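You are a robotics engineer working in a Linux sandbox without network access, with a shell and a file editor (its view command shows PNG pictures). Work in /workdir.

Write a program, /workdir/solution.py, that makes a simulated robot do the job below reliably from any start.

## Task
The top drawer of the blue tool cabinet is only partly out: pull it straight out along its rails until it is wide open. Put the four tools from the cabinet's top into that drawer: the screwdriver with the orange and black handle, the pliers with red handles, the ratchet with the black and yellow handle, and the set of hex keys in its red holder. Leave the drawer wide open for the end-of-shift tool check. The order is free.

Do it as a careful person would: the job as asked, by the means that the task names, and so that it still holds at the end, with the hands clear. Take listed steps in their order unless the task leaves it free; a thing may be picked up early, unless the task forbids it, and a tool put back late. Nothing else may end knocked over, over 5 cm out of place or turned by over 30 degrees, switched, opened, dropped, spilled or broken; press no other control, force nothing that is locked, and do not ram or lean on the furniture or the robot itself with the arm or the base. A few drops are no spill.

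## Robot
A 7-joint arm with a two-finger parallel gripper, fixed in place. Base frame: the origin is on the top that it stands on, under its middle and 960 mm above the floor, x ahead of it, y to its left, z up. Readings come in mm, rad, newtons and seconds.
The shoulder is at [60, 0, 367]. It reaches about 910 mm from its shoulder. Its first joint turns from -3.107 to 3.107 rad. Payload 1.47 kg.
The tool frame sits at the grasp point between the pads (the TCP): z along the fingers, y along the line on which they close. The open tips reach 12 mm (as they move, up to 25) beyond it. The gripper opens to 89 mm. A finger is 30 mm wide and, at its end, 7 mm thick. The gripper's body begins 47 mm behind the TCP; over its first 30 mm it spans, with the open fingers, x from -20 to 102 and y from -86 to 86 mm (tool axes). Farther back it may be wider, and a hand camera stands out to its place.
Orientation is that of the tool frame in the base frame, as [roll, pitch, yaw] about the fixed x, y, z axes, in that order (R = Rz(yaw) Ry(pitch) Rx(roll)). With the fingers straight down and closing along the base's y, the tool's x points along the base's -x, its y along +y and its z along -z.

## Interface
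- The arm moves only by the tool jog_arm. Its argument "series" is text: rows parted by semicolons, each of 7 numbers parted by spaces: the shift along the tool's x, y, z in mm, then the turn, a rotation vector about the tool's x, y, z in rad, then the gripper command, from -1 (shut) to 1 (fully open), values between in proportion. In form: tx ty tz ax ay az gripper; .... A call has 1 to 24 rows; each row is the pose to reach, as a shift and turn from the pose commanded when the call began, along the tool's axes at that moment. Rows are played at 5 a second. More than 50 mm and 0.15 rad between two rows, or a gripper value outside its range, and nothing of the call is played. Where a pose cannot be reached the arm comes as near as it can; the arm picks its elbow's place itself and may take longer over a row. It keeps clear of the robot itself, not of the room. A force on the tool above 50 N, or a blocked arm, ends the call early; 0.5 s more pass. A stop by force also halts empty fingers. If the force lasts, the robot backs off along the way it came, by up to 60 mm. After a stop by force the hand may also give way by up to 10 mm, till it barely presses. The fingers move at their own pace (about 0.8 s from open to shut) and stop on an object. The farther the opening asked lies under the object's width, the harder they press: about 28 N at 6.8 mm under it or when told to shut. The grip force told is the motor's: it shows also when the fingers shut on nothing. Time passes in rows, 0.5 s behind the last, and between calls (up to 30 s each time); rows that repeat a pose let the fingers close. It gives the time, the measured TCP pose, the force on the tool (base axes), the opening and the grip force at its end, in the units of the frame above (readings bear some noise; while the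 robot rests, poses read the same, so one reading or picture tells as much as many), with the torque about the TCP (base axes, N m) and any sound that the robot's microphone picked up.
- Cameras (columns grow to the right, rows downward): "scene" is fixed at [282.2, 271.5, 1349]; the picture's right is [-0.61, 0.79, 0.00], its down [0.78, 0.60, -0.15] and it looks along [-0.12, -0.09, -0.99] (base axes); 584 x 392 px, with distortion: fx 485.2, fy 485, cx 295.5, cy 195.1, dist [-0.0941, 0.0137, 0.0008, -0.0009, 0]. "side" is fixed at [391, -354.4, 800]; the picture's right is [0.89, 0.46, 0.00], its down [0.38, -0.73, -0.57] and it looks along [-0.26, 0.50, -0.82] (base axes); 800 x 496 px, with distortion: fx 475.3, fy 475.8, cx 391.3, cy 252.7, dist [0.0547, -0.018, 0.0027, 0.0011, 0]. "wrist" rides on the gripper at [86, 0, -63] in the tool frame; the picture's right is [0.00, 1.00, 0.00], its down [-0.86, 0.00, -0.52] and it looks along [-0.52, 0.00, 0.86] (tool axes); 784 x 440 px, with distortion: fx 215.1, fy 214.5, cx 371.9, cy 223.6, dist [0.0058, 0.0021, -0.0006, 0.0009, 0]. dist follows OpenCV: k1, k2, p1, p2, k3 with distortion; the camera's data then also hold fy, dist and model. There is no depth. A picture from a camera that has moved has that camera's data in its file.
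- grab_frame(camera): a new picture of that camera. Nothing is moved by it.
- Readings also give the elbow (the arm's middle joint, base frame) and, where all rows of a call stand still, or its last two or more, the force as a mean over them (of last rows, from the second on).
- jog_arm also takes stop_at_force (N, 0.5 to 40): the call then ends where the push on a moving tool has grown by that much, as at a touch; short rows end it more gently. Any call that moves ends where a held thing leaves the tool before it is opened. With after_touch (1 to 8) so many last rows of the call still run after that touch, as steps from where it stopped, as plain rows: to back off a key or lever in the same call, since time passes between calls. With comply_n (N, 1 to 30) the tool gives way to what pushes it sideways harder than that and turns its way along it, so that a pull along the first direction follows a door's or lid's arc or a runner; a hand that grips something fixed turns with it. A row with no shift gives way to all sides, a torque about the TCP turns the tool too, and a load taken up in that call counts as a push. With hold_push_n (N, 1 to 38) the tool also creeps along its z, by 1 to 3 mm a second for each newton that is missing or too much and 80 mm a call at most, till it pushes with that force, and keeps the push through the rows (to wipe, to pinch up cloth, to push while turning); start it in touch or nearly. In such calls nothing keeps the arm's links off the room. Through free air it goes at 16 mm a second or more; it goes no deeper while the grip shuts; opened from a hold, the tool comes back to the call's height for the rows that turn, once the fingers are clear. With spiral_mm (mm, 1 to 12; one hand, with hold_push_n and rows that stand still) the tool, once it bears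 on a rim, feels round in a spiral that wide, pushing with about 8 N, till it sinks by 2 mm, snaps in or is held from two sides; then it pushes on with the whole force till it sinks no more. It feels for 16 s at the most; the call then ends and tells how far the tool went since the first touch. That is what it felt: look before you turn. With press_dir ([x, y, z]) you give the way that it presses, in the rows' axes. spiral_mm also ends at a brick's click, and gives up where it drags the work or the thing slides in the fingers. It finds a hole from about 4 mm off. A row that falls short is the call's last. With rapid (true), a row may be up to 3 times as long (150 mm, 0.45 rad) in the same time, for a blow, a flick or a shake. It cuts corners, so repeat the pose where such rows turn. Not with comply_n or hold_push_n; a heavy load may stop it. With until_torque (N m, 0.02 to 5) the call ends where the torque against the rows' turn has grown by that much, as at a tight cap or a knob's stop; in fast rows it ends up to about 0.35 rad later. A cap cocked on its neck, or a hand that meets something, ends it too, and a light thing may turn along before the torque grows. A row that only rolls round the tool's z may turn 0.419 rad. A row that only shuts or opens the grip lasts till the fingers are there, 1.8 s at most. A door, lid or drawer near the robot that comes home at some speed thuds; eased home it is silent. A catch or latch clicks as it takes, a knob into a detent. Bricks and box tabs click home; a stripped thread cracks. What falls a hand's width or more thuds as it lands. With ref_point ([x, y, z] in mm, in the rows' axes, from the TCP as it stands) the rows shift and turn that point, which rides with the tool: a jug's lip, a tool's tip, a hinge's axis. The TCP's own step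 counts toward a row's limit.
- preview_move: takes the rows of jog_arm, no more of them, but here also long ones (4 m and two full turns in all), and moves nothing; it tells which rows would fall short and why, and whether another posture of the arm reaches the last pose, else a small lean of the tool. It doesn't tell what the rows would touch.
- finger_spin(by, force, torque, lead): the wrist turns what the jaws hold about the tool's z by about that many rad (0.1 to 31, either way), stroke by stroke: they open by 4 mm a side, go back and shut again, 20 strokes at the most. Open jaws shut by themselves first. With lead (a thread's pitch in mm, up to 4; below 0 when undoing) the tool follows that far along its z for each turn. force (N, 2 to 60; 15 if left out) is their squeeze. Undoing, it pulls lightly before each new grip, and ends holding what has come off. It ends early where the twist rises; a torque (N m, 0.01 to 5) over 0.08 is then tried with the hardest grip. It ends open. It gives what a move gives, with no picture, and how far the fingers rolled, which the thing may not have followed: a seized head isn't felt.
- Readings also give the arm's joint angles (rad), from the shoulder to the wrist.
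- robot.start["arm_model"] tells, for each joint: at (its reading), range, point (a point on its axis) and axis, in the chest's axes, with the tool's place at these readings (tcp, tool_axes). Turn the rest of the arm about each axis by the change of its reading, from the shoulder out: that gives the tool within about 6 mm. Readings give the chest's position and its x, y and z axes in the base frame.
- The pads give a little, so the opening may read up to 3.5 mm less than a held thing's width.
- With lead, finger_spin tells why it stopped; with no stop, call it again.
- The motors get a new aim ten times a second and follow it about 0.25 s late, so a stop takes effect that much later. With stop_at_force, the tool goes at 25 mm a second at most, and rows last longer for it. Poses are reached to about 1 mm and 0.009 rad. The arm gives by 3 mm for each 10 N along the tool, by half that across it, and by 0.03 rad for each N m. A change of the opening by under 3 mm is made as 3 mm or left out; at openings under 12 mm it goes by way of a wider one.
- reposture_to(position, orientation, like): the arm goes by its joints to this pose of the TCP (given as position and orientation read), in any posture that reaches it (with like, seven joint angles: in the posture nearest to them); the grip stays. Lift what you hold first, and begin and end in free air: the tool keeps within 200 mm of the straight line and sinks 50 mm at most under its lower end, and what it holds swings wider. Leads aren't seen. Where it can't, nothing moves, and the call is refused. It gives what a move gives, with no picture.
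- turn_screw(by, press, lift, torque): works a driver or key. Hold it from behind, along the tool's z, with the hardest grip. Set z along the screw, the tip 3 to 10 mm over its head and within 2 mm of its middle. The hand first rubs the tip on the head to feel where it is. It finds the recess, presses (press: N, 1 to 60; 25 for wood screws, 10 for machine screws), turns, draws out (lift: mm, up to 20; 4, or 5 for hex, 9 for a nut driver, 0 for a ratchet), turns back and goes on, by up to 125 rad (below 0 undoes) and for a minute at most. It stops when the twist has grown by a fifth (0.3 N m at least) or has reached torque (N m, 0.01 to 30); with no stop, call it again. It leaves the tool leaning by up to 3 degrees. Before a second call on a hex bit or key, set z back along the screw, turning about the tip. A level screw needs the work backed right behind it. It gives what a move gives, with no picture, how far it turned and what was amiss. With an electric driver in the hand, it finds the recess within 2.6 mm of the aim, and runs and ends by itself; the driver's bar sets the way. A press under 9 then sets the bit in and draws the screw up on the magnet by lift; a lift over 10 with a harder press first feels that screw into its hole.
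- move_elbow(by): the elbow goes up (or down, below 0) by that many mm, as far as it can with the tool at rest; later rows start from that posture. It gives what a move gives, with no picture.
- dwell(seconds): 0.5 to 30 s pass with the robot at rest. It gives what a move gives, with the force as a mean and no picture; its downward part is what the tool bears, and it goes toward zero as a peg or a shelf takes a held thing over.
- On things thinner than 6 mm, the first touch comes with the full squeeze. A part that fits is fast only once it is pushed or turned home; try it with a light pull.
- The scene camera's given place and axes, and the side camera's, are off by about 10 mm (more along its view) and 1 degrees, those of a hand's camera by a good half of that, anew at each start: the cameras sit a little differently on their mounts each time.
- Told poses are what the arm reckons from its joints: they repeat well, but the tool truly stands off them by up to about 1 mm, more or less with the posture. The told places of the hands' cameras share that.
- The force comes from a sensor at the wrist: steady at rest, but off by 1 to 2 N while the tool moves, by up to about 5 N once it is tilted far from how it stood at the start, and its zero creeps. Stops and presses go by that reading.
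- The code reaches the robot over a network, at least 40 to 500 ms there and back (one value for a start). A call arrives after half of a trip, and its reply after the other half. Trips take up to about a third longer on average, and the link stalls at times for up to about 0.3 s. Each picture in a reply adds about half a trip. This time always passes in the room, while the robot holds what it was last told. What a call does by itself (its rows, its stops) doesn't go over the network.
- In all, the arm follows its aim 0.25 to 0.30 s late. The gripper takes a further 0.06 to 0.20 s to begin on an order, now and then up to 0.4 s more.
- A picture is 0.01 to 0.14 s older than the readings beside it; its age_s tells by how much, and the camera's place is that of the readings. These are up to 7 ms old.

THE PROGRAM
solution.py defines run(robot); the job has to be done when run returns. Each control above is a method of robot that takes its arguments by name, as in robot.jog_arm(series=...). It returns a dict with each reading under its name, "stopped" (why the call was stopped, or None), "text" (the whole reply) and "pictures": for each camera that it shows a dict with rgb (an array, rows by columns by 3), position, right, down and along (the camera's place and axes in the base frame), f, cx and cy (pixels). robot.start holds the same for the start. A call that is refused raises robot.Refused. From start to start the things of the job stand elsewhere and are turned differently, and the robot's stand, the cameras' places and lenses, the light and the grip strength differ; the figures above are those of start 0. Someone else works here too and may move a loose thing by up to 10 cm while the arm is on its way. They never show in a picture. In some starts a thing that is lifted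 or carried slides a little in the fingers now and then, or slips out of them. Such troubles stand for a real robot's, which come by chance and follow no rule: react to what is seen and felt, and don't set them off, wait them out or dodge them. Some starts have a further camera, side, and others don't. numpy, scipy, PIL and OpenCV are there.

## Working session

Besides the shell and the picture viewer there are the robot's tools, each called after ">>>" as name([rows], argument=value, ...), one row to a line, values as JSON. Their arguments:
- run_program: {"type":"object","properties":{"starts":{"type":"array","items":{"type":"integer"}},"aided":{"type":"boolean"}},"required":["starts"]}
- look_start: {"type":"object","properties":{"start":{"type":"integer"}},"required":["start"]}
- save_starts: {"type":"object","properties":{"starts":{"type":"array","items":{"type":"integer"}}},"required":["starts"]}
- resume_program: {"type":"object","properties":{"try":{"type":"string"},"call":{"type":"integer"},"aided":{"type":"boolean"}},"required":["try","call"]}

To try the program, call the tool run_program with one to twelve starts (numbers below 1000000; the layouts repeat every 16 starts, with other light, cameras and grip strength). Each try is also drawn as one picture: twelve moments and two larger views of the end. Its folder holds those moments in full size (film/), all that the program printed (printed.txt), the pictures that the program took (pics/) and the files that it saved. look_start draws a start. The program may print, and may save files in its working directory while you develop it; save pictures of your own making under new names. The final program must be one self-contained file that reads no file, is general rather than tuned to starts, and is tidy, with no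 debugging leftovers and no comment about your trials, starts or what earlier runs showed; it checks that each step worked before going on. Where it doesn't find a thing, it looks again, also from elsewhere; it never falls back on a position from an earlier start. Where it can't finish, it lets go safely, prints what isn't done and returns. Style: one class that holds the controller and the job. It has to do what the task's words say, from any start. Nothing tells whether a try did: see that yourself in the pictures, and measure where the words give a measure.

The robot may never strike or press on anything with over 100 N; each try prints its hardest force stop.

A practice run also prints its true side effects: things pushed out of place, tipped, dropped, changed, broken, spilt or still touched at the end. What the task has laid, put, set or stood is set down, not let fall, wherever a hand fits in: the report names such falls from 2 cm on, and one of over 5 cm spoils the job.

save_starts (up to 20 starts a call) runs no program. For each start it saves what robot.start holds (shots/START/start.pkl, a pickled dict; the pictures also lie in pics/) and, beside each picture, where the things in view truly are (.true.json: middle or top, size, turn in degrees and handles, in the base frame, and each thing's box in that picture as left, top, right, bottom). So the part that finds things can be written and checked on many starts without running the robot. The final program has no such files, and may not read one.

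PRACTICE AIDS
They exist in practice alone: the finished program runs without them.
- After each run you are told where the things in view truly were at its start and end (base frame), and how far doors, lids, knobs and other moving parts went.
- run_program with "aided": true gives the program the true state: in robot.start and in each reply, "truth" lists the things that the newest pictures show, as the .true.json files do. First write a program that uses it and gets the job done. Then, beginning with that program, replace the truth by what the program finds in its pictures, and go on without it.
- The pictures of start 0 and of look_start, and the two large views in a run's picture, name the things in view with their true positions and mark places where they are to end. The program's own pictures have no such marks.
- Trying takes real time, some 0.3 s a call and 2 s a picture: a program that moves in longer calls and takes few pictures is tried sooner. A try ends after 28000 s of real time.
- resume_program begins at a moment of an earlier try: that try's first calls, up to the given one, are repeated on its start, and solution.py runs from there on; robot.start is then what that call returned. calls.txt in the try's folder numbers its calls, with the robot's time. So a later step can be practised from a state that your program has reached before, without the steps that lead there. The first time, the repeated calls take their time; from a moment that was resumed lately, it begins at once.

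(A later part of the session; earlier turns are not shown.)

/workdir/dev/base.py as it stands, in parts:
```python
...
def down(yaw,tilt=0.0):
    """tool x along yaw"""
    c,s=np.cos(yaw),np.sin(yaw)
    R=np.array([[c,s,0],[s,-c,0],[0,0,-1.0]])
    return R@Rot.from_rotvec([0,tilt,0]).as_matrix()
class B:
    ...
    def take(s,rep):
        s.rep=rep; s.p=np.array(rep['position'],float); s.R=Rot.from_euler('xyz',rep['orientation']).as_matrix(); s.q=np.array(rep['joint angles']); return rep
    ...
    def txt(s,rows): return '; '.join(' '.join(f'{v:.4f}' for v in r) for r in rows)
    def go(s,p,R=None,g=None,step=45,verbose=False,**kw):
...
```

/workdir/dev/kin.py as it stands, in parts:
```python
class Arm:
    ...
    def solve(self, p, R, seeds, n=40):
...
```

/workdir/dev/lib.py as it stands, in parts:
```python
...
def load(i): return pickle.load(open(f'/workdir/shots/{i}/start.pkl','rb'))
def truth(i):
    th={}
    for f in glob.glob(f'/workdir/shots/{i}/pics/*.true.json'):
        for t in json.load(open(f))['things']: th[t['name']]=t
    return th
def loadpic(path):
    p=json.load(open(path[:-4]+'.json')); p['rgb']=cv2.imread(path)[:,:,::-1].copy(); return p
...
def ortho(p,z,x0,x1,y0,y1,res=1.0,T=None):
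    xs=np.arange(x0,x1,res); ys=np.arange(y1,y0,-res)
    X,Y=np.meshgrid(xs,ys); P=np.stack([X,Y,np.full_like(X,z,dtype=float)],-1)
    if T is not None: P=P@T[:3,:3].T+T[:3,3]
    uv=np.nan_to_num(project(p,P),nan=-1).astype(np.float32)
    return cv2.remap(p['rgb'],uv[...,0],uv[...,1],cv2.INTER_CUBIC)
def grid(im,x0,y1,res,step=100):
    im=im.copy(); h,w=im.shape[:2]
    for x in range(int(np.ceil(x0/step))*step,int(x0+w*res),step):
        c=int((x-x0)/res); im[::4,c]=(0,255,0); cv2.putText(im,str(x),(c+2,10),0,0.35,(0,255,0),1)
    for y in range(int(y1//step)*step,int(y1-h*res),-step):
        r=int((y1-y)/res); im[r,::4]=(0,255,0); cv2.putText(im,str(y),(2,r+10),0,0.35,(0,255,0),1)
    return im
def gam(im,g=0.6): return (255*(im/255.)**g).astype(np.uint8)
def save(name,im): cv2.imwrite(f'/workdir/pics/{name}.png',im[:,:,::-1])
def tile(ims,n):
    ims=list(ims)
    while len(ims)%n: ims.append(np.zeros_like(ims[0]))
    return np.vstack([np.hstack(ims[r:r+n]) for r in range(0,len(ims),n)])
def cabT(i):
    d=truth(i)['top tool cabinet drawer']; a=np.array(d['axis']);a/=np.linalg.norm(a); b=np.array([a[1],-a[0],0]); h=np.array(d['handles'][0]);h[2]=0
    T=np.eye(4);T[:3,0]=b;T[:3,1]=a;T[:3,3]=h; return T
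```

```bash
cd /workdir/runs/004_start0; grep -v '^go' printed.txt | head -24| cut -c1-200; grep '^go' printed.txt | sed -e 's/stopped in.*got/TOUCH/' | cut -c1-140 | head -24; ls pics | grep png | tr '\n' ' '
```

```text
cross screwdriver u [-0.37460659 -0.92718385  0.        ] p [487.8572967  135.72327346  27.        ] [-0.41  0.74  0.63  2.2  -0.98  0.5  -0.19] 0.047952507551400535
rep [-0.68  0.45  0.98  2.29 -0.6   0.68 -0.45] -> [-0.68  0.44  0.98  2.29 -0.6   0.68 -0.44] 3.3 None
33.3 27.8 [0.0, 0.2, 0.2]
F [ 0.3  0.2 -0.7] T [0.01 0.03 0.  ] com offset -47.80908465258498 w 33.3
ratchet u [-0.62932039  0.77714596  0.        ] p [ 393.14660196 -123.88572981   27.        ] [ 0.65  0.7  -0.79  2.48  1.33  0.49 -0.42] 0.08856994376845412
rep [ 1.25  0.32 -1.53  2.63  0.6   0.58  0.1 ] -> [ 1.25  0.31 -1.53  2.63  0.6   0.58  0.1 ] 3.8 None
22.9 28.3 [0.4, -1.7, 1.2]
F [-0.3 -0.4 -2.7] T [-0.01 -0.1   0.01] com offset 21.18648100724202 w 22.9
hex key set u [0.0348995  0.99939083 0.        ] p [ 259. -118.   27.] [ 0.76  0.61 -0.85  2.81  1.76  0.45 -0.18] 0.1554972933312303
rep [ 1.82  0.7  -2.08  3.01  0.94  0.77  0.45] -> [ 1.8   0.74 -2.04  3.01  0.98  0.8   0.43] 1.6 None
35.9 27.8 [0.0, 0.6, 1.6]
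F [-0.3 -0.5 -1.8] T [ 0.08 -0.05 -0.01] com offset -45.38680055369595 w 35.9
pliers u [-0.93969262 -0.34202014  0.        ] p [251.6984631   98.71010072  27.        ] [-0.87  0.6   0.86  2.85 -1.82  0.46  1.4 ] 0.21491444657037262
Traceback (most recent call last):
  File "solution.py", line 69, in run
    rep(p+[0,0,120],R,q); robot.grab_frame(camera='wrist')
    ~~~^^^^^^^^^^^^^^^^^
  File "solution.py", line 62, in rep
    r=b.take(robot.reposture_to(position=list(p),orientation=list(Rot.from_matrix(R).as_euler('xyz')),like=list(q))); print('rep',q.round(2),'->',b.q.round(2),round(r['time_s']-t,1),r['stopped'])
             ~~~~~~~~~~~~~~~~~~^^^^^^^^^^^^^^^^^^^^^^^^^^^^^^^^^^^^^^^^^^^^^^^^^^^^^^^^^^^^^^^^^^^^^^^^^^^^^^^^^^^^
go [400 300 220] -> [400.  300.  219.8] q [ 0.759  0.094 -0.037  2.26   0.009  0.787 -2.426] F [0.4, 0.3, 0.8] w 88.8 None t 1.7
go [449.  38. 130.] -> [447.5  38.5 130.2] q [-1.005  0.297  1.042  2.524 -0.531  0.522 -0.702] F [0.2, 0.4, 0.0] w 88.8 None t 6.8
go [488. 136. 147.] -> [488.7 135.6 146.5] q [-0.672  0.442  0.97   2.29  -0.6    0.682 -0.447] F [0.2, 0.1, 0.1] w 88.8 None t 8.6
go [488. 136.  77.] -> [488.1 135.7  76.9] q [-0.489  0.606  0.738  2.262 -0.812  0.559 -0.302] F [-0.1, 0.2, -0.5] w 59.9 None t 9.8
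go [488. 136.  27.] -> [488.1 136.1  27. ] q [-0.393  0.737  0.613  2.206 -0.969  0.49  -0.19 ] F [0.2, 0.0, 0.1] w 59.9 None t 14.8
go [488. 136.  27.] -> [487.  135.7  27. ] q [-0.394  0.735  0.613  2.211 -0.97   0.489 -0.192] F [-0.1, 0.1, 0.3] w 33.3 None t 16.7
go [488. 136.  77.] -> [488.2 135.9  77.6] q [-0.497  0.607  0.749  2.262 -0.82   0.562 -0.298] F [0.1, 0.1, -0.7] w 33.3 None t 20.0
go [488. 136.  22.] -> [487.7 135.8  27. ] q [-0.38   0.73   0.599  2.211 -0.955  0.48  -0.202] F [0.1, -1.0, 0.7] w 33.3 TOUCH t 25.8
go [488. 136.  27.] -> [487.7 135.8  27. ] q [-0.38   0.73   0.599  2.211 -0.955  0.48  -0.201] F [0.2, -0.5, 0.2] w 60.3 None t 27.2
go [488. 136. 147.] -> [488.3 135.6 146.7] q [-0.649  0.422  0.946  2.297 -0.572  0.665 -0.466] F [-0.1, 0.2, -0.2] w 60.3 None t 28.7
go [488. 136. 147.] -> [488.5 135.1 146.7] q [-0.651  0.422  0.946  2.295 -0.571  0.668 -0.469] F [0.3, 0.0, -0.2] w 88.8 None t 30.5
go [352. -73. 130.] -> [352.3 -74.5 130.2] q [ 1.649  0.358 -1.738  2.803  0.759  0.525  0.105] F [0.4, -0.1, 0.2] w 88.8 None t 36.0
go [ 393. -124.  147.] -> [ 393.4 -123.2  146.8] q [ 1.248  0.3   -1.525  2.63   0.579  0.576  0.113] F [0.0, 0.2, -0.4] w 88.8 None t 37.8
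go [ 393. -124.   77.] -> [ 393.8 -124.2   77.3] q [ 0.642  0.428 -0.846  2.583  0.895  0.412 -0.117] F [0.3, 0.5, 0.5] w 59.9 None t 39.0
go [ 393. -124.   27.] -> [ 392.3 -123.8   26.3] q [ 0.429  0.586 -0.583  2.503  1.182  0.339 -0.34 ] F [0.1, 0.2, -0.1] w 59.9 None t 44.1
go [ 393. -124.   27.] -> [ 394.2 -123.8   27.6] q [ 0.435  0.585 -0.59   2.501  1.171  0.34  -0.332] F [0.3, -1.9, 1.0] w 22.9 None t 46.1
go [ 393. -124.   77.] -> [ 392.9 -123.9   76.7] q [ 0.641  0.426 -0.841  2.588  0.908  0.403 -0.127] F [0.3, 0.0, -2.6] w 22.9 None t 49.1
go [ 393. -124.   22.] -> [ 392.9 -124.3   27.6] q [ 0.433  0.583 -0.588  2.505  1.178  0.337 -0.339] F [0.6, -0.1, -1.8] w 22.9 TOUCH t 54.
go [ 393. -124.   28.] -> [ 393.  -124.2   27.7] q [ 0.433  0.583 -0.588  2.505  1.178  0.337 -0.339] F [0.5, -0.1, 0.4] w 59.9 None t 56.5
go [ 393. -124.  147.] -> [ 392.7 -123.6  146.1] q [ 1.257  0.192 -1.553  2.651  0.4    0.518  0.243] F [0.3, -0.1, -0.5] w 59.9 None t 58.0
go [ 393. -124.  146.] -> [ 393.4 -123.7  146.4] q [ 1.251  0.194 -1.55   2.649  0.4    0.522  0.243] F [0.5, 0.1, -0.2] w 88.8 None t 59.9
go [261. -58. 130.] -> [260.5 -58.6 129.5] q [ 1.915  1.215 -1.721  3.042  1.379  1.227  0.485] F [-0.3, -0.4, 0.6] w 88.8 None t 63.8
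go [ 259. -118.  147.] -> [ 259.5 -117.7  147.4] q [ 1.581  1.161 -1.799  2.964  1.272  1.206  0.23 ] F [0.2, 0.1, -0.4] w 88.8 None t 65.4
go [ 259. -118.   77.] -> [ 258.5 -118.1   76.4] q [ 1.379  1.073 -1.388  2.922  1.627  1.045  0.094] F [0.5, 0.3, 0.4] w 65.9 None t 66.7
000_scene.png 000_side.png 000_wrist.png 003_wrist.png 006_wrist.png 009_wrist.png 013_wrist.png 019_wrist.png 020_side.png 025_wrist.png 029_wrist.png 031_wrist.png 034_wrist.png 038_wrist.png 044_wrist.png 045_side.png 050_wrist.png 054_wrist.png 056_wrist.png 060_wrist.png 064_wrist.png 070_wrist.png 071_side.png 076_wrist.png 
```

```bash
cd /workdir/dev; python3 -c "
from lib import *
ims=[gam(loadpic(f'/workdir/runs/004_start0/pics/{n}_wrist.png')['rgb'],0.8) for n in ['003','019','029','044','054','070']]
save('t',tile(ims,2))"
```

```text
(no output)
```

View /workdir/pics/t.png

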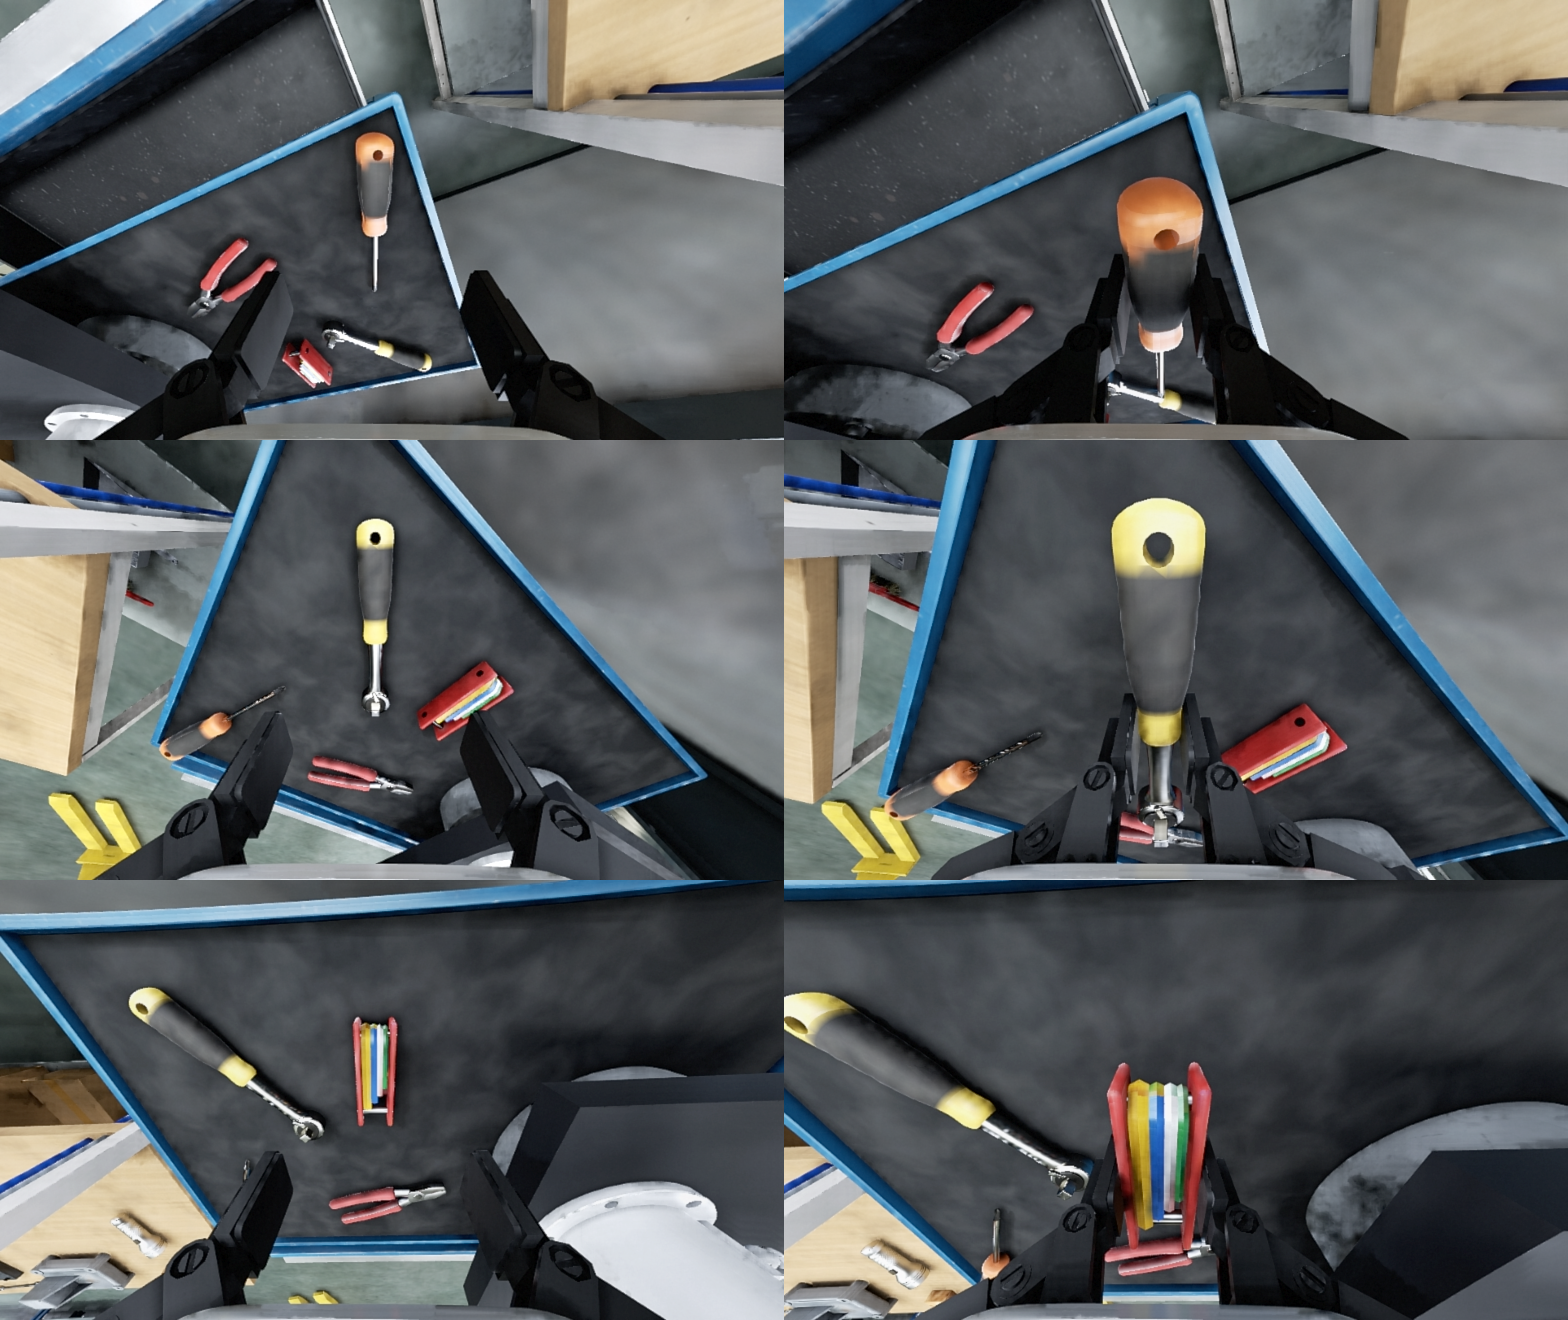

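```bash
cd /workdir/dev; python3 -c "
from lib import *
th=truth(0); ims=[]
for name,f,z in [('cross screwdriver','004_start0/pics/003',15),('cross screwdriver','004_start0/pics/006',15),('ratchet','004_start0/pics/031',13),('ratchet','004_start0/pics/029',13),('hex key set','004_start0/pics/054',22),('hex key set','004_start0/pics/056',22),('pliers','002_start0/pics/014',8),('pliers','003_start0/pics/021',8)]:
    t=th[name]; y=np.radians(t['yaw']); T=np.eye(4); T[:2,:2]=[[np.cos(y),-np.sin(y)],[np.sin(y),np.cos(y)]]; T[:2,3]=t['centre'][:2]
    ims.append(grid(gam(ortho(loadpic(f'/workdir/runs/{f}_wrist.png'),z,-120,120,-50,50,1/3,T),0.8),-120,50,1/3,20))
h=min(i.shape[0] for i in ims);w=min(i.shape[1] for i in ims)
save('t',tile([i[:h,:w] for i in ims],2))"
```

```text
(no output)
```

View /workdir/pics/t.png

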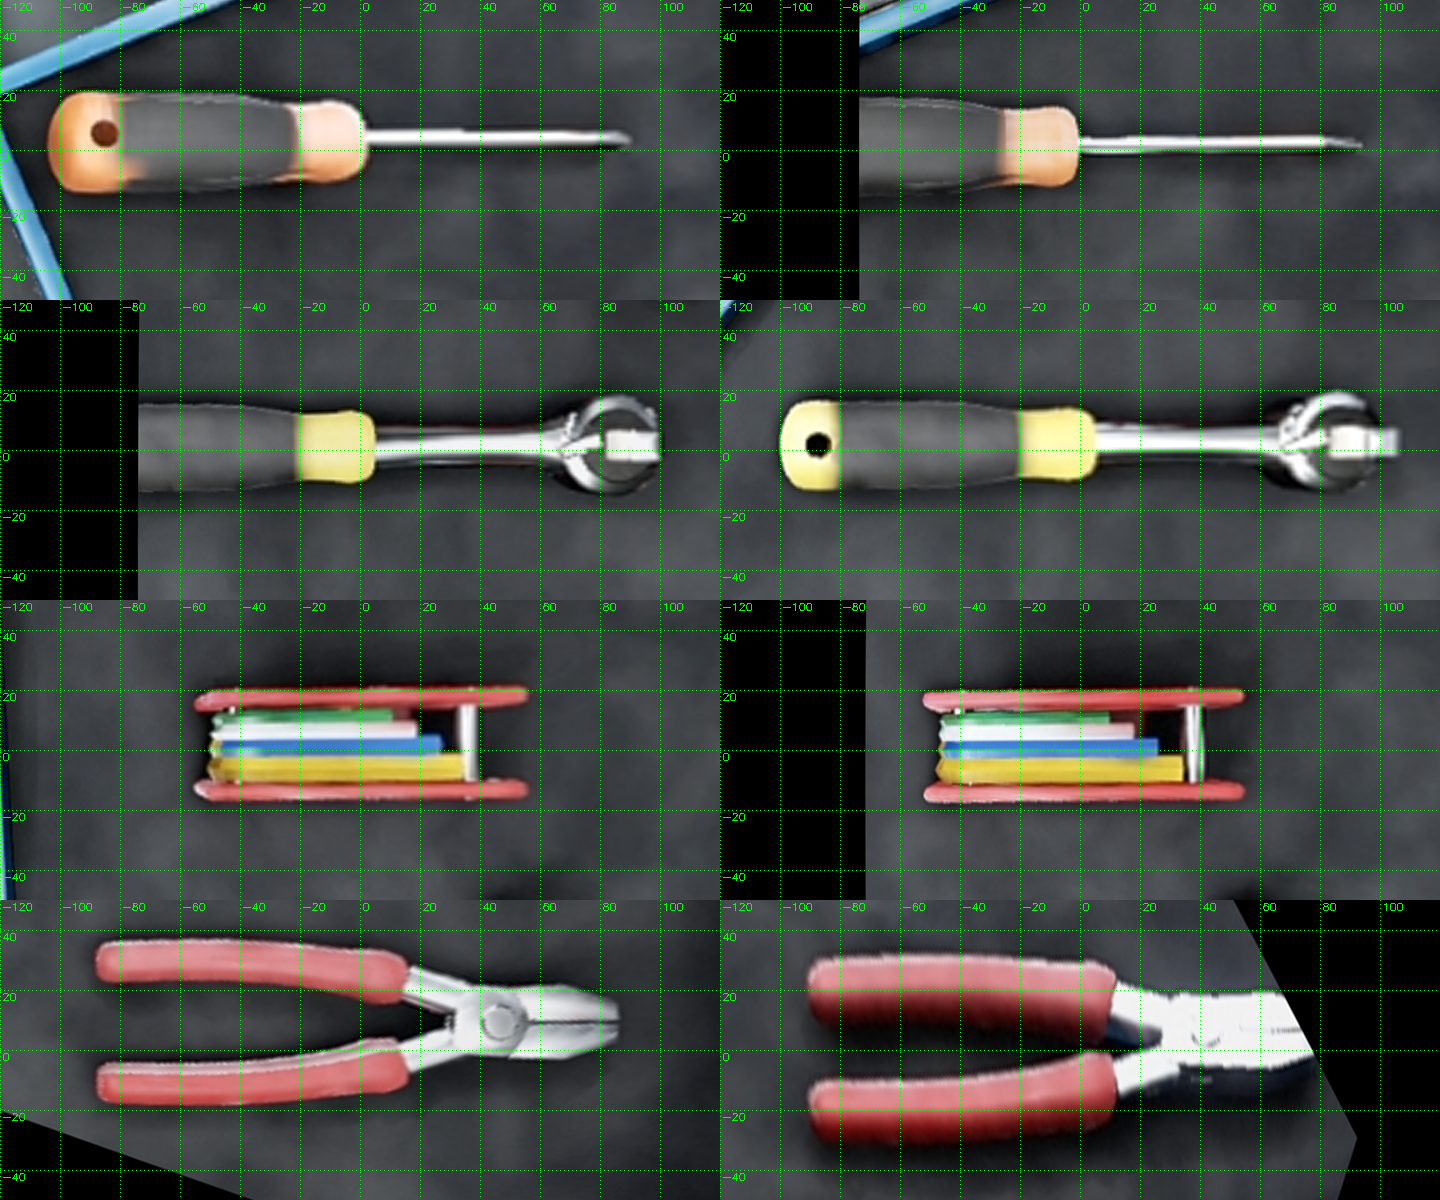

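>>> save_starts(starts=[16,17,18,19,20,21,22,23,24,25,26,27,28,29,30,31,32,33,34,35])

```text
shots/16: start.pkl, pics/000_scene.true.json, pics/000_wrist.true.json, pics/000_side.true.json
shots/17: start.pkl, pics/000_scene.true.json, pics/000_wrist.true.json, pics/000_side.true.json
shots/18: start.pkl, pics/000_scene.true.json, pics/000_wrist.true.json, pics/000_side.true.json
shots/19: start.pkl, pics/000_scene.true.json, pics/000_wrist.true.json, pics/000_side.true.json
shots/20: start.pkl, pics/000_scene.true.json, pics/000_wrist.true.json, pics/000_side.true.json
shots/21: start.pkl, pics/000_scene.true.json, pics/000_wrist.true.json, pics/000_side.true.json
shots/22: start.pkl, pics/000_scene.true.json, pics/000_wrist.true.json, pics/000_side.true.json
shots/23: start.pkl, pics/000_scene.true.json, pics/000_wrist.true.json, pics/000_side.true.json
shots/24: start.pkl, pics/000_scene.true.json, pics/000_wrist.true.json, pics/000_side.true.json
shots/25: start.pkl, pics/000_scene.true.json, pics/000_wrist.true.json, pics/000_side.true.json
shots/26: start.pkl, pics/000_scene.true.json, pics/000_wrist.true.json, pics/000_side.true.json
shots/27: start.pkl, pics/000_scene.true.json, pics/000_wrist.true.json, pics/000_side.true.json
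shots/28: start.pkl, pics/000_scene.true.json, pics/000_wrist.true.json, pics/000_side.true.json
shots/29: start.pkl, pics/000_scene.true.json, pics/000_wrist.true.json, pics/000_side.true.json
shots/30: start.pkl, pics/000_scene.true.json, pics/000_wrist.true.json, pics/000_side.true.json
shots/31: start.pkl, pics/000_scene.true.json, pics/000_wrist.true.json, pics/000_side.true.json
shots/32: start.pkl, pics/000_scene.true.json, pics/000_wrist.true.json, pics/000_side.true.json
shots/33: start.pkl, pics/000_scene.true.json, pics/000_wrist.true.json, pics/000_side.true.json
shots/34: start.pkl, pics/000_scene.true.json, pics/000_wrist.true.json, pics/000_side.true.json
shots/35: start.pkl, pics/000_scene.true.json, pics/000_wrist.true.json, pics/000_side.true.json
```

>>> save_starts(starts=[36,37,38,39,40,41,42,43,44,45,46,47,48,49,50,51,52,53,54,55])

```text
shots/36: start.pkl, pics/000_scene.true.json, pics/000_wrist.true.json, pics/000_side.true.json
shots/37: start.pkl, pics/000_scene.true.json, pics/000_wrist.true.json, pics/000_side.true.json
shots/38: start.pkl, pics/000_scene.true.json, pics/000_wrist.true.json, pics/000_side.true.json
shots/39: start.pkl, pics/000_scene.true.json, pics/000_wrist.true.json, pics/000_side.true.json
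shots/40: start.pkl, pics/000_scene.true.json, pics/000_wrist.true.json, pics/000_side.true.json
shots/41: start.pkl, pics/000_scene.true.json, pics/000_wrist.true.json, pics/000_side.true.json
shots/42: start.pkl, pics/000_scene.true.json, pics/000_wrist.true.json, pics/000_side.true.json
shots/43: start.pkl, pics/000_scene.true.json, pics/000_wrist.true.json, pics/000_side.true.json
shots/44: start.pkl, pics/000_scene.true.json, pics/000_wrist.true.json, pics/000_side.true.json
shots/45: start.pkl, pics/000_scene.true.json, pics/000_wrist.true.json, pics/000_side.true.json
shots/46: start.pkl, pics/000_scene.true.json, pics/000_wrist.true.json, pics/000_side.true.json
shots/47: start.pkl, pics/000_scene.true.json, pics/000_wrist.true.json, pics/000_side.true.json
shots/48: start.pkl, pics/000_scene.true.json, pics/000_wrist.true.json, pics/000_side.true.json
shots/49: start.pkl, pics/000_scene.true.json, pics/000_wrist.true.json, pics/000_side.true.json
shots/50: start.pkl, pics/000_scene.true.json, pics/000_wrist.true.json, pics/000_side.true.json
shots/51: start.pkl, pics/000_scene.true.json, pics/000_wrist.true.json, pics/000_side.true.json
shots/52: start.pkl, pics/000_scene.true.json, pics/000_wrist.true.json, pics/000_side.true.json
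shots/53: start.pkl, pics/000_scene.true.json, pics/000_wrist.true.json, pics/000_side.true.json
shots/54: start.pkl, pics/000_scene.true.json, pics/000_wrist.true.json, pics/000_side.true.json
shots/55: start.pkl, pics/000_scene.true.json, pics/000_wrist.true.json, pics/000_side.true.json
```

```bash
cd /workdir/dev; cat > vis.py <<'E'
import cv2, numpy as np
from scipy.ndimage import maximum_filter1d, uniform_filter1d
from scipy.spatial.transform import Rotation
TOP_HALF, TOP_DEPTH, RIM_Z = 340.0, 460.0, 10.0
def pose(position=(0, 0, 0), turn=(0, 0, 0)):
    T = np.eye(4)
    T[:3, :3] = Rotation.from_euler("xyz", turn).as_matrix()
    T[:3, 3] = position
    return T
def moved(T, points):
    return np.asarray(points, float) @ T[:3, :3].T + T[:3, 3]
def camera_pose(picture):
    T = pose(picture["position"])
    T[:3, :3] = np.column_stack([picture["right"], picture["down"], picture["along"]])
    return T
def resample(picture, image, camera, points):
    x, y, z = np.moveaxis(moved(np.linalg.inv(camera), points), -1, 0)
    x, y = x / np.maximum(z, 1), y / np.maximum(z, 1)
    k1, k2, p1, p2, k3 = picture.get("dist", np.zeros(5))
    r2 = x * x + y * y
    radial = 1 + k1 * r2 + k2 * r2 ** 2 + k3 * r2 ** 3
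    u = picture["cx"] + picture["f"] * (x * radial + 2 * p1 * x * y + p2 * (r2 + 2 * x * x))
    v = picture["cy"] + picture.get("fy", picture["f"]) * (y * radial + 2 * p2 * x * y + p1 * (r2 + 2 * y * y))
    corner = np.hypot(*image.shape[:2]) / 2 / picture["f"]
    u[(z < 1) | (r2 > (1.3 * corner) ** 2)] = -10
    return cv2.remap(image, u.astype(np.float32), v.astype(np.float32), cv2.INTER_LINEAR)
def plane(xs, ys, z):
    x, y = np.meshgrid(xs, ys)
    return np.stack([x, y, np.full(x.shape, z)], -1)
def blueness(rgb):
    r, g, b = np.moveaxis(rgb.astype(np.float32), -1, 0)
    return np.clip((b - r) / (b + 40) - 0.1, 0, 1)
def rough_cabinet(picture):
    step = 4
    span = np.arange(-1000, 1001, step)
    view = resample(picture, blueness(picture["rgb"]), camera_pose(picture), plane(span, span, RIM_Z))
    view = cv2.morphologyEx(view, cv2.MORPH_TOPHAT, np.ones((9, 9)))
    view = cv2.GaussianBlur(np.clip(view / 0.15, 0, 1), (0, 0), 1.5)
    half, depth, mid = int((TOP_HALF - 4) / step), int((TOP_DEPTH - 8) / step), len(span) // 2
    best = 0, None
    for angle in range(360):
        turned = cv2.warpAffine(view, cv2.getRotationMatrix2D((mid, mid), angle, 1), view.shape)
        across, along = cv2.blur(turned, (2 * half, 1)), cv2.blur(turned, (1, depth))
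        rows, cols = np.ogrid[mid:mid + depth, mid - half:mid + half]
        front = maximum_filter1d(across[:, cols[0]], 80, axis=0)[rows[:, 0] + 52]
        score = (across[rows, cols] + across[rows - depth, cols] + 0.5 * front
                 + along[rows - depth // 2, cols - half] + along[rows - depth // 2, cols + half])
        if score.max() > best[0]:
            row, col = np.unravel_index(score.argmax(), score.shape)
            best = score.max(), pose(turn=(0, 0, np.radians(angle))) @ pose(((col - half) * step, row * step + 4, 0))
    return best
E
python3 -c "
from lib import *
from vis import *
import time
for i in range(56):
    s=load(i); T=cabT(i)@pose((0,-162,0)); out=f'{i} '
    for c in ('scene','side','wrist'):
        if c not in s['pictures']: continue
        t=time.time(); sc,C=rough_cabinet(s['pictures'][c])
        if C is None: continue
        D=np.linalg.inv(T)@C; out+=f'| {c} {sc:.2f} {D[0,3]:5.0f} {D[1,3]:5.0f} {np.degrees(np.arctan2(D[1,0],D[0,0])):5.0f} '
    print(out)
print(time.time()-t)
"
```

```text
0 | scene 2.42   -16    18     0 | side 2.46     8    14     0 | wrist 1.55   -12    26     0 
1 | scene 2.13   -15    13     1 | side 2.24     9    -2    -0 | wrist 1.06    -3     6    -0 
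2 | scene 1.93   -19    10    -0 | side 1.95    30     6    -1 | wrist 0.98    -3     2    -0 
3 | scene 2.62    -8    -2     0 | side 1.79    19   -14    -1 | wrist 1.31   -16    18     0 
4 | scene 1.91    -4   -22    -0 | side 2.01    -4    30    -0 | wrist 1.22     9    -1    -1 
5 | scene 2.57    12    -6     0 | side 2.00    12    18     0 | wrist 1.91     0     2     0 
6 | scene 2.11    27   -16    -1 | side 2.42    -1    -7    -1 | wrist 0.44    -8     8     0 
7 | scene 2.20     2    18    -1 | side 2.09     1     6    -0 | wrist 1.53     1     6    -0 
8 | scene 1.29     0    19    -1 | side 2.03    -4     2     0 | wrist 0.86    -8    -6     0 
9 | scene 2.46     4     2    -0 | side 2.20    24    -6    -0 | wrist 1.65    -4    -6    -0 
10 | scene 1.59     4    22     0 | side 2.01    -8    -6     0 | wrist 1.03   -12     3    -1 
11 | scene 1.68    12    -0    -0 | side 2.42     5     8    -1 | wrist 1.13    -8    -3    -1 
12 | scene 1.88     0    10     1 | side 3.14    -8     7    -1 | wrist 0.91    -8     2     0 
13 | scene 2.26    -0    15    -1 | side 2.05    16     6     0 | wrist 1.78    -4    -6     0 
14 | scene 2.66     8     2    -0 | side 2.09     6     2    -1 | wrist 0.55    -0    -2    -0 
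15 | scene 2.55     8     2    -0 | side 2.15    36     2    -0 | wrist 0.84   200  -206   -90 
16 | scene 1.76     0    35    -1 | side 2.36    -4    -6     0 | wrist 1.37    -0    -1    -1 
17 | scene 1.96     1    10    -0 | side 2.37    12   -14    -1 | wrist 1.36    -3    -2    -0 
18 | scene 2.05   -17    25     1 | side 2.02    17    -2    -0 | wrist 1.52   -15    -2    -0 
19 | scene 2.57    20     2     0 | side 3.02    -4    -6     0 | wrist 1.23     4    -6     0 
20 | scene 2.11   -10     6    -1 | side 2.02    -3     6    -0 | wrist 1.79    -3   -18    -0 
21 | scene 2.17     4    26     0 | side 2.12     8    10     0 | wrist 1.81     4     6    -1 
22 | scene 2.26    12   -12     0 | side 1.56    -4     8     0 | wrist 1.11    -4   -12     0 
23 | scene 1.86    -1     1     1 | side 2.28    -5   -11     1 | wrist 1.21    -6    -2    -1 
24 | scene 1.84     0    10     1 | side 2.48     0    -6     0 | wrist 1.05    -4    10     0 
25 | scene 1.74    -8   -10    -0 | side 2.25    -4   -10    -0 | wrist 1.47   -10   -19     1 
26 | scene 2.33     4     2     0 | side 2.16     8    -6     0 | wrist 1.50   -12    14     0 
27 | scene 2.51     9     8    -1 | side 2.19     8     4    -0 | wrist 0.89    -8    20    -0 
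28 | scene 1.72   -12    27    -1 | side 3.26     4    18     0 | wrist 1.76    -8     7    -1 
29 | scene 1.47   -16    11    -1 | side 2.31     4     2     0 | wrist 1.41    -4    15    -1 
30 | scene 2.84    -8     6    -0 | side 2.44    -6     1     1 | wrist 1.60    -0    -2    -0 
31 | scene 2.97    -8     6    -0 | side 2.57     4    14    -0 | wrist 1.33     0     2    -0 
32 | scene 2.03   -16     6     0 | side 2.36     0     2     0 | wrist 1.73     4    -6     0 
33 | scene 2.97    13    -6    -0 | side 2.37     5    -2    -0 | wrist 1.65    -4     7    -1 
34 | scene 1.97    22    10    -1 | side 2.25   -22    11    -1 | wrist 1.67     5    -2    -0 
35 | scene 2.01   -12    -2     0 | side 1.59     4     2     0 | wrist 1.00    -8    11    -1 
36 | scene 1.62   -16    22    -0 | side 2.28     4    10    -0 | wrist 0.96   -11    -1    -1 
37 | scene 2.18   -12    -1    -1 | side 2.37    -4    -6     0 | wrist 1.44   -20    14     0 
38 | scene 2.56    -8     8     0 | side 1.86     0     4     0 | wrist 0.90    -4     0     0 
39 | scene 2.18    -7   -10    -0 | side 2.32     9   -10    -0 | wrist 1.38    -2    -2    -1 
40 | scene 2.48   -20    -2     0 | side 2.36     4     6     0 | wrist 1.46   -12    10     0 
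41 | scene 2.50    12    18    -0 | side 2.15   -14    17     1 | wrist 0.39    -7    19    -2 
42 | scene 1.35    -0     7    -2 | side 1.43    -8    50     0 | wrist 1.23    -8    -2     0 
43 | scene 2.42    -0    28    -0 | side 2.85     8    -4    -1 | wrist 1.23     3    -1     1 
44 | scene 1.60    -4   -10     0 | side 1.97   -20   -10     0 | wrist 1.23     0     6     0 
45 | scene 1.44    -0    -1    -1 | side 1.25    -8    -2     0 | wrist 1.83     8     6     0 
46 | scene 2.31    22   -14    -1 | side 2.19    10   -10    -1 | wrist 0.84     2    10    -1 
47 | scene 1.95    -4     6    -0 | side 2.39     4   -10    -0 | wrist 1.43     4    -2    -0 
48 | scene 1.85   -12    -2     0 | side 2.27    -4     2     0 | wrist 0.82     4    10     0 
49 | scene 3.04   -15     6    -0 | side 2.53    13     2    -0 | wrist 0.74    -3    19    -1 
50 | scene 2.70   -19   -17    -1 | side 2.32    12    14    -0 | wrist 1.12    -4    -2    -0 
51 | scene 2.14     0     2     1 | side 1.83     0     2     0 | wrist 1.32   -12     7    -1 
52 | scene 2.20     5    -6    -0 | side 2.36     1    -2    -0 | wrist 1.32    -6    -2    -1 
53 | scene 1.94     1   -14     1 | side 1.89     0   162     0 | wrist 1.12    -4     7    -1 
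54 | scene 1.18     0    16     0 | side 1.13   143    90  -102 | wrist 0.81    -5     5    -1 
55 | scene 1.68     5    -6    -0 | side 2.38     5     2    -0 | wrist 1.12   -15     6    -0 
0.9722375869750977
```

```bash
cd /workdir; cat > dev/geo.py <<'E'
import itertools
def tip_reach(w):
    return np.interp(w, [0, 18, 31, 44, 58, 71, 89], [24.5, 25.3, 25.0, 23.7, 21.6, 18.5, 12.3])
def lattice(xs, ys, zs):
    return np.array(list(itertools.product(xs, ys, zs)), float)
def hand_points(w):
    parts = []
    for back, thick in (0, 0), (0, 7), (10, 9), (20, 12), (35, 20), (47, 26), (58, 31), (70, 37), (82, 42):
        half = 15 if back < 40 else 10
        parts.append(lattice(np.linspace(-half, half, 5), [-w / 2 - thick, w / 2 + thick], [tip_reach(w) - back]))
    for back, half in (47, 25), (62, 29), (77, 33), (100, 38), (130, 38):
        parts.append(lattice([-half, half], np.linspace(-42, 42, 7), [-back]))
        parts.append(lattice([-15, 0, 15], [-52, 52], [-back]))
    parts.append(lattice([-62], [-17, 0, 17], [-80, -125]))
    parts.append(lattice([72, 88, 104], [-18, 0, 18], [-58, -100]))
    return np.vstack(parts)
def box_distance(points, low, high):
    out = np.maximum(np.subtract(low, points), np.subtract(points, high))
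    return np.linalg.norm(np.maximum(out, 0), axis=-1) + np.minimum(out.max(-1), 0)
def plan(obj, width, lean_max, margin):
    best=[]
    for flip,pitch,roll in itertools.product((0,np.pi),(0,.17,-.17,.35,-.35,.5,-.5),(0,.13,-.13,.26,-.26)):
        if abs(roll)>lean_max: continue
        G=obj@pose(turn=(0,0,flip))@pose(turn=(0,pitch,0))@pose(turn=(np.pi+roll,0,0))
        w=width+16
        G[:3,3]=obj[:3,3]-G[:3,2]*15
        low=min(moved(G,hand_points(w))[:,2].min(),moved(G,hand_points(width))[:,2].min())
        G[2,3]+=2-low
        az=np.arctan2(G[1,3],G[0,3]-60); tw=abs((np.arctan2(G[1,0],G[0,0])-az+np.pi)%(2*np.pi)-np.pi)
        if tw>2.1: continue
        c=box_distance(moved(G,hand_points(w)),(-137,-137,60),(137,212,1000)).min()
        if c>margin: best.append((abs(pitch)+3*abs(roll)+0.1*tw,len(best),G,pitch,roll,c,w))
    return min(best) if best else None
E
cat dev/base.py dev/kin.py dev/vis.py dev/geo.py > solution.py; cat >> solution.py <<'E'
def wrap(a): return (a+np.pi)%(2*np.pi)-np.pi
def run(robot):
    b=B(robot); pi=np.pi; a=Arm(robot.start)
    hub=np.array([430,0,200.]); Rh=down(0)
    b.go([430,200,220],down(pi/2)); b.go(hub,Rh)
    cases=[]
    for p in ([190,0],[215,0],[245,0],[200,-100],[200,110],[170,-170],[60,-215],[190,200]):
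        for yaw in (0,45,90,135):
            r=plan(pose((*p,0),(0,0,np.radians(yaw))),36,0.3,12)
            cases.append((p,yaw,r))
    res={}
    for name,seed in (('mid',[0,0.1,0,2.5,0,0.6,0]),('left',[1.4,0.7,-1.4,2.5,1.0,0.9,-0.6]),('right',[-1.4,0.7,1.4,2.5,-1.0,0.9,0.6]),('left2',[1.2,1.1,-1.4,2.5,1.3,1.2,-0.6])):
        q=a.solve(hub,Rh,np.array(seed))[0][0]
        r=b.take(robot.reposture_to(position=list(hub),orientation=list(Rot.from_matrix(Rh).as_euler('xyz')),like=list(q))); print('rep',q.round(2),'->',b.q.round(2),r['time_s'],r['elbow'])
        for k,(p,yaw,r) in enumerate(cases):
            if r is None: continue
            G=r[2]; H=G.copy(); H[:3,3]+=np.array([0,0,90])
            rows=[np.r_[b.R.T@(T[:3,3]-b.p),Rot.from_matrix(b.R.T@T[:3,:3]).as_rotvec(),r[6]/44.4-1] for T in (H,G)]
            t=robot.preview_move(series=b.txt(rows))['text']
            res.setdefault(k,[]).append('ok' if 'every row' in t else ('other' if 'another' in t else 'NONE')+('1' if 'row 1' in t else '2'))
    for k,(p,yaw,r) in enumerate(cases):
        print(p,yaw,None if r is None else (r[3],r[4],round(r[5])),res.get(k))
E
```

```text
(no output)
```

>>> run_program(starts=[0], aided=true)

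```text
start 0: the program ran to its end; ended at 58 s after 126 calls; force stops 0; side effects: none; picture: runs/007_start0/film.png
truly, at the start (base frame, mm): top tool cabinet drawer middle [200.0, 209.0, -88.0], slid to 130.0 (shut 0.0, open 375.0); cross screwdriver middle [471.0, 94.0, 15.0], turned -112.0 degrees; pliers middle [247.0, 97.0, 8.0], turned -160.0 degrees; ratchet middle [390.0, -120.0, 16.0], turned 129.0 degrees; hex key set middle [259.0, -118.0, 14.0], turned 88.0 degrees
truly, at the end (base frame, mm): top tool cabinet drawer middle [200.0, 209.0, -88.0], slid to 130.0 (shut 0.0, open 375.0); cross screwdriver middle [471.0, 94.0, 15.0], turned -112.0 degrees; pliers middle [247.0, 97.0, 8.0], turned -160.0 degrees; ratchet middle [390.0, -120.0, 16.0], turned 129.0 degrees; hex key set middle [259.0, -118.0, 14.0], turned 88.0 degrees
truly, parts that move: top tool cabinet drawer slides from 0 (shut) to 375 (open) mm: 130 at the start, 130 to 130 on the way, 130 at the end
.1, 0.3, 0.3] w 88.8 None t 3.1
go [430.   0. 200.] -> [ 4.305e+02 -4.000e-01  2.006e+02] q [ 0.342 -0.124 -0.347  2.574 -0.066  0.684  0.047] F [0.0, 0.2, 0.3] w 88.8 None t 6.3
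rep [-0.   -0.12 -0.    2.58 -0.    0.68 -0.  ] -> [ 0.04 -0.12 -0.04  2.58 -0.01  0.68  0.  ] 9.0 [78.1, -1.1, 664.0]
rep [ 1.73  0.64 -1.74  2.52  0.82  0.94 -0.61] -> [ 1.74  0.63 -1.74  2.52  0.82  0.93 -0.61] 20.9 [83.2, 173.1, 608.0]
rep [-1.73  0.64  1.74  2.52 -0.82  0.94  0.61] -> [-1.74  0.64  1.74  2.52 -0.82  0.93  0.6 ] 35.1 [82.9, -173.0, 607.9]
rep [ 1.64  1.   -1.73  2.48  1.09  1.22 -0.8 ] -> [ 1.65  0.96 -1.72  2.48  1.06  1.18 -0.78] 49.1 [93.0, 239.0, 541.0]
[190, 0] 0 (0.35, 0, 27) ['ok', 'ok', 'ok', 'ok']
[190, 0] 45 (0.35, 0, 16) ['ok', 'other2', 'ok', 'other2']
[190, 0] 90 None None
[190, 0] 135 (0.35, 0, 16) ['ok', 'ok', 'other1', 'ok']
[215, 0] 0 (0, 0, 16) ['other1', 'other1', 'other1', 'other1']
[215, 0] 45 (0, 0, 21) ['other1', 'other1', 'other1', 'other1']
[215, 0] 90 (0, 0.13, 20) ['other2', 'NONE1', 'other1', 'other1']
[215, 0] 135 (0, 0, 21) ['other1', 'other1', 'other1', 'other1']
[245, 0] 0 (0, 0, 46) ['ok', 'other1', 'other1', 'other1']
[245, 0] 45 (0, 0, 51) ['ok', 'other1', 'other1', 'other1']
[245, 0] 90 (0, 0, 40) ['ok', 'other1', 'other1', 'other1']
[245, 0] 135 (0, 0, 51) ['ok', 'other1', 'other1', 'other1']
[200, -100] 0 (0.17, 0, 18) ['ok', 'ok', 'other1', 'ok']
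[200, -100] 45 (0.17, 0, 17) ['ok', 'other1', 'other1', 'other1']
[200, -100] 90 (0, -0.26, 16) ['ok', 'ok', 'other1', 'ok']
[200, -100] 135 (0.17, 0, 19) ['ok', 'ok', 'other1', 'ok']
[200, 110] 0 (0.17, 0, 18) ['ok', 'other1', 'other2', 'other1']
[200, 110] 45 (0.17, 0, 17) ['ok', 'ok', 'ok', 'other1']
[200, 110] 90 (0, 0.26, 16) ['ok', 'ok', 'ok', 'ok']
[200, 110] 135 (0.17, 0, 17) ['other1', 'other1', 'other1', 'other1']
[170, -170] 0 (0.17, 0, 15) ['ok', 'ok', 'other1', 'ok']
[170, -170] 45 None None
[170, -170] 90 (0.17, 0, 15) ['ok', 'ok', 'other1', 'ok']
[170, -170] 135 (0.35, 0, 21) ['ok', 'ok', 'ok', 'ok']
[60, -215] 0 (0, 0.13, 20) ['ok', 'ok', 'other1', 'ok']
[60, -215] 45 (0, 0, 21) ['ok', 'other1', 'other1', 'other1']
[60, -215] 90 (0, 0, 16) ['ok', 'other1', 'other1', 'other1']
[60, -215] 135 (0, 0, 21) ['ok', 'other1', 'other1', 'other1']
[190, 200] 0 (0.35, 0, 27) ['ok', 'ok', 'ok', 'ok']
[190, 200] 45 (0.35, 0, 23) ['ok', 'ok', 'ok', 'ok']
[190, 200] 90 (0.5, 0.26, 13) ['other2', 'other2', 'other2', 'other2']
[190, 200] 135 (0.35, 0, 16) ['ok', 'ok', 'ok', 'ok']
```

```bash
cd /workdir; cat runs/005_start0/printed.txt | head -14
```

```text
cat: runs/005_start0/printed.txt: No such file or directory
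```

```bash
cd /workdir; ls . dev runs; cat runs/007_start0/calls.txt | head -5
cat dev/base.py dev/kin.py dev/vis.py dev/geo.py > solution.py; cat >> solution.py <<'E'
def run(robot):
    b=B(robot); pi=np.pi; a=Arm(robot.start)
    hub=np.array([430,0,200.]); Rh=down(0)
    b.go([430,200,220],down(pi/2)); b.go(hub,Rh)
    cases=[]
    for p in ([200,0],[215,0],[230,0],[200,-100],[200,110],[215,60],[215,-60],[185,-170],[60,-215]):
        for yaw in (0,45,90,135):
            obj=pose((*p,0),(0,0,np.radians(yaw)))
            cases.append((p,yaw,plan(obj,36,0.3,12),plan(obj,36,0.3,25)))
    def test(r):
        if r is None: return '-'
        G=r[2]; out=G[:3,3]-[60,0,0]; out[2]=0; n=np.linalg.norm(out); out/=n
        H=G.copy(); H[:3,3]+=out*max(0,270-n)+[0,0,100]; P=G.copy(); P[2,3]+=42
        rows=[np.r_[b.R.T@(T[:3,3]-b.p),Rot.from_matrix(b.R.T@T[:3,:3]).as_rotvec(),r[6]/44.4-1] for T in (H,P,G,P,H)]
        t=robot.preview_move(series=b.txt(rows))['text']
        return f'{r[3]},{r[4]},{r[5]:.0f} '+('ok' if 'every row' in t else t[18:].split('; no')[0].split('; another')[0].replace("the arm would meet the robot's body",'BODY'))
    for p,yaw,r1,r2 in cases: print(p,yaw,test(r1),'|',test(r2))
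E
```

```text
.:
dev
pics
runs
shots
solution.py
start0

dev:
base.py
geo.py
kin.py
lib.py
vis.py

runs:
002_start0
003_start0
004_start0
007_start0
1 3.1 s jog_arm
2 6.3 s jog_arm
3 9.0 s reposture_to
4 9.3 s preview_move
5 9.6 s preview_move
```

>>> run_program(starts=[0], aided=true)

```text
start 0: the program ran to its end; ended at 31 s after 71 calls; force stops 0; side effects: none; picture: runs/008_start0/film.png
truly, at the start (base frame, mm): top tool cabinet drawer middle [200.0, 209.0, -88.0], slid to 130.0 (shut 0.0, open 375.0); cross screwdriver middle [471.0, 94.0, 15.0], turned -112.0 degrees; pliers middle [247.0, 97.0, 8.0], turned -160.0 degrees; ratchet middle [390.0, -120.0, 16.0], turned 129.0 degrees; hex key set middle [259.0, -118.0, 14.0], turned 88.0 degrees
truly, at the end (base frame, mm): top tool cabinet drawer middle [200.0, 209.0, -88.0], slid to 130.0 (shut 0.0, open 375.0); cross screwdriver middle [471.0, 94.0, 15.0], turned -112.0 degrees; pliers middle [247.0, 97.0, 8.0], turned -160.0 degrees; ratchet middle [390.0, -120.0, 16.0], turned 129.0 degrees; hex key set middle [259.0, -118.0, 14.0], turned 88.0 degrees
truly, parts that move: top tool cabinet drawer slides from 0 (shut) to 375 (open) mm: 130 at the start, 130 to 130 on the way, 130 at the end
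go [430 200 220] -> [429.9 199.8 219.9] q [ 0.681 -0.005 -0.187  2.381  0.     0.764 -1.075] F [0.0, 0.3, -0.1] w 88.8 None t 3.3
go [430.   0. 200.] -> [ 4.302e+02 -2.000e-01  1.997e+02] q [ 0.342 -0.122 -0.347  2.576 -0.061  0.681  0.044] F [0.1, 0.0, 0.5] w 88.8 None t 6.5
[200, 0] 0 0.17,0,18 ok | 0.35,0,37 ok
[200, 0] 45 0.17,0,17 ok | 0.35,0,26 ok
[200, 0] 90 0,0.26,16 row 3 (row 3: BODY; short by 42.0 mm and 0.0 rad | -
[200, 0] 135 0.17,0,17 ok | 0.35,0,26 ok
[215, 0] 0 0,0,16 ok | 0.17,0,33 ok
[215, 0] 45 0,0,21 ok | 0.17,0,32 ok
[215, 0] 90 0,0.13,20 row 2, 3, 4 (row 2: BODY; short by 4.0 mm and 0.0 rad | 0,0.26,31 ok
[215, 0] 135 0,0,21 ok | 0.17,0,32 ok
[230, 0] 0 0,0,31 ok | 0,0,31 ok
[230, 0] 45 0,0,36 ok | 0,0,36 ok
[230, 0] 90 0,0,25 row 4 (row 4: BODY; short by 14.0 mm and 0.0 rad | 0,0.13,35 ok
[230, 0] 135 0,0,36 ok | 0,0,36 ok
[200, -100] 0 0.17,0,18 ok | 0.35,0,37 ok
[200, -100] 45 0.17,0,17 ok | 0.35,0,26 ok
[200, -100] 90 0,-0.26,16 ok | -
[200, -100] 135 0.17,0,19 ok | 0.35,0,29 ok
[200, 110] 0 0.17,0,18 ok | 0.35,0,37 ok
[200, 110] 45 0.17,0,17 ok | 0.35,0,26 ok
[200, 110] 90 0,0.26,16 ok | -
[200, 110] 135 0.17,0,17 ok | 0.35,0,26 ok
[215, 60] 0 0,0,16 ok | 0.17,0,33 ok
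[215, 60] 45 0,0,21 ok | 0.17,0,32 ok
[215, 60] 90 0,0.13,20 ok | 0,0.26,31 ok
[215, 60] 135 0,0,21 ok | 0.17,0,32 ok
[215, -60] 0 0,0,16 ok | 0.17,0,33 ok
[215, -60] 45 0,0,21 ok | 0.17,0,32 ok
[215, -60] 90 0,-0.13,20 ok | 0,-0.26,31 ok
[215, -60] 135 0,0,21 ok | 0.17,0,32 ok
[185, -170] 0 0.17,0,16 ok | 0.35,0,27 ok
[185, -170] 45 -0.5,0,18 ok | -0.5,-0.26,25 ok
[185, -170] 90 0.17,0,16 ok | 0.35,0,31 ok
[185, -170] 135 0.17,0,14 ok | 0.35,0,32 ok
[60, -215] 0 0,0.13,20 ok | 0,0.26,31 ok
[60, -215] 45 0,0,21 ok | 0.17,0,32 ok
[60, -215] 90 0,0,16 ok | 0.17,0,33 ok
[60, -215] 135 0,0,21 ok | 0.17,0,32 ok
```

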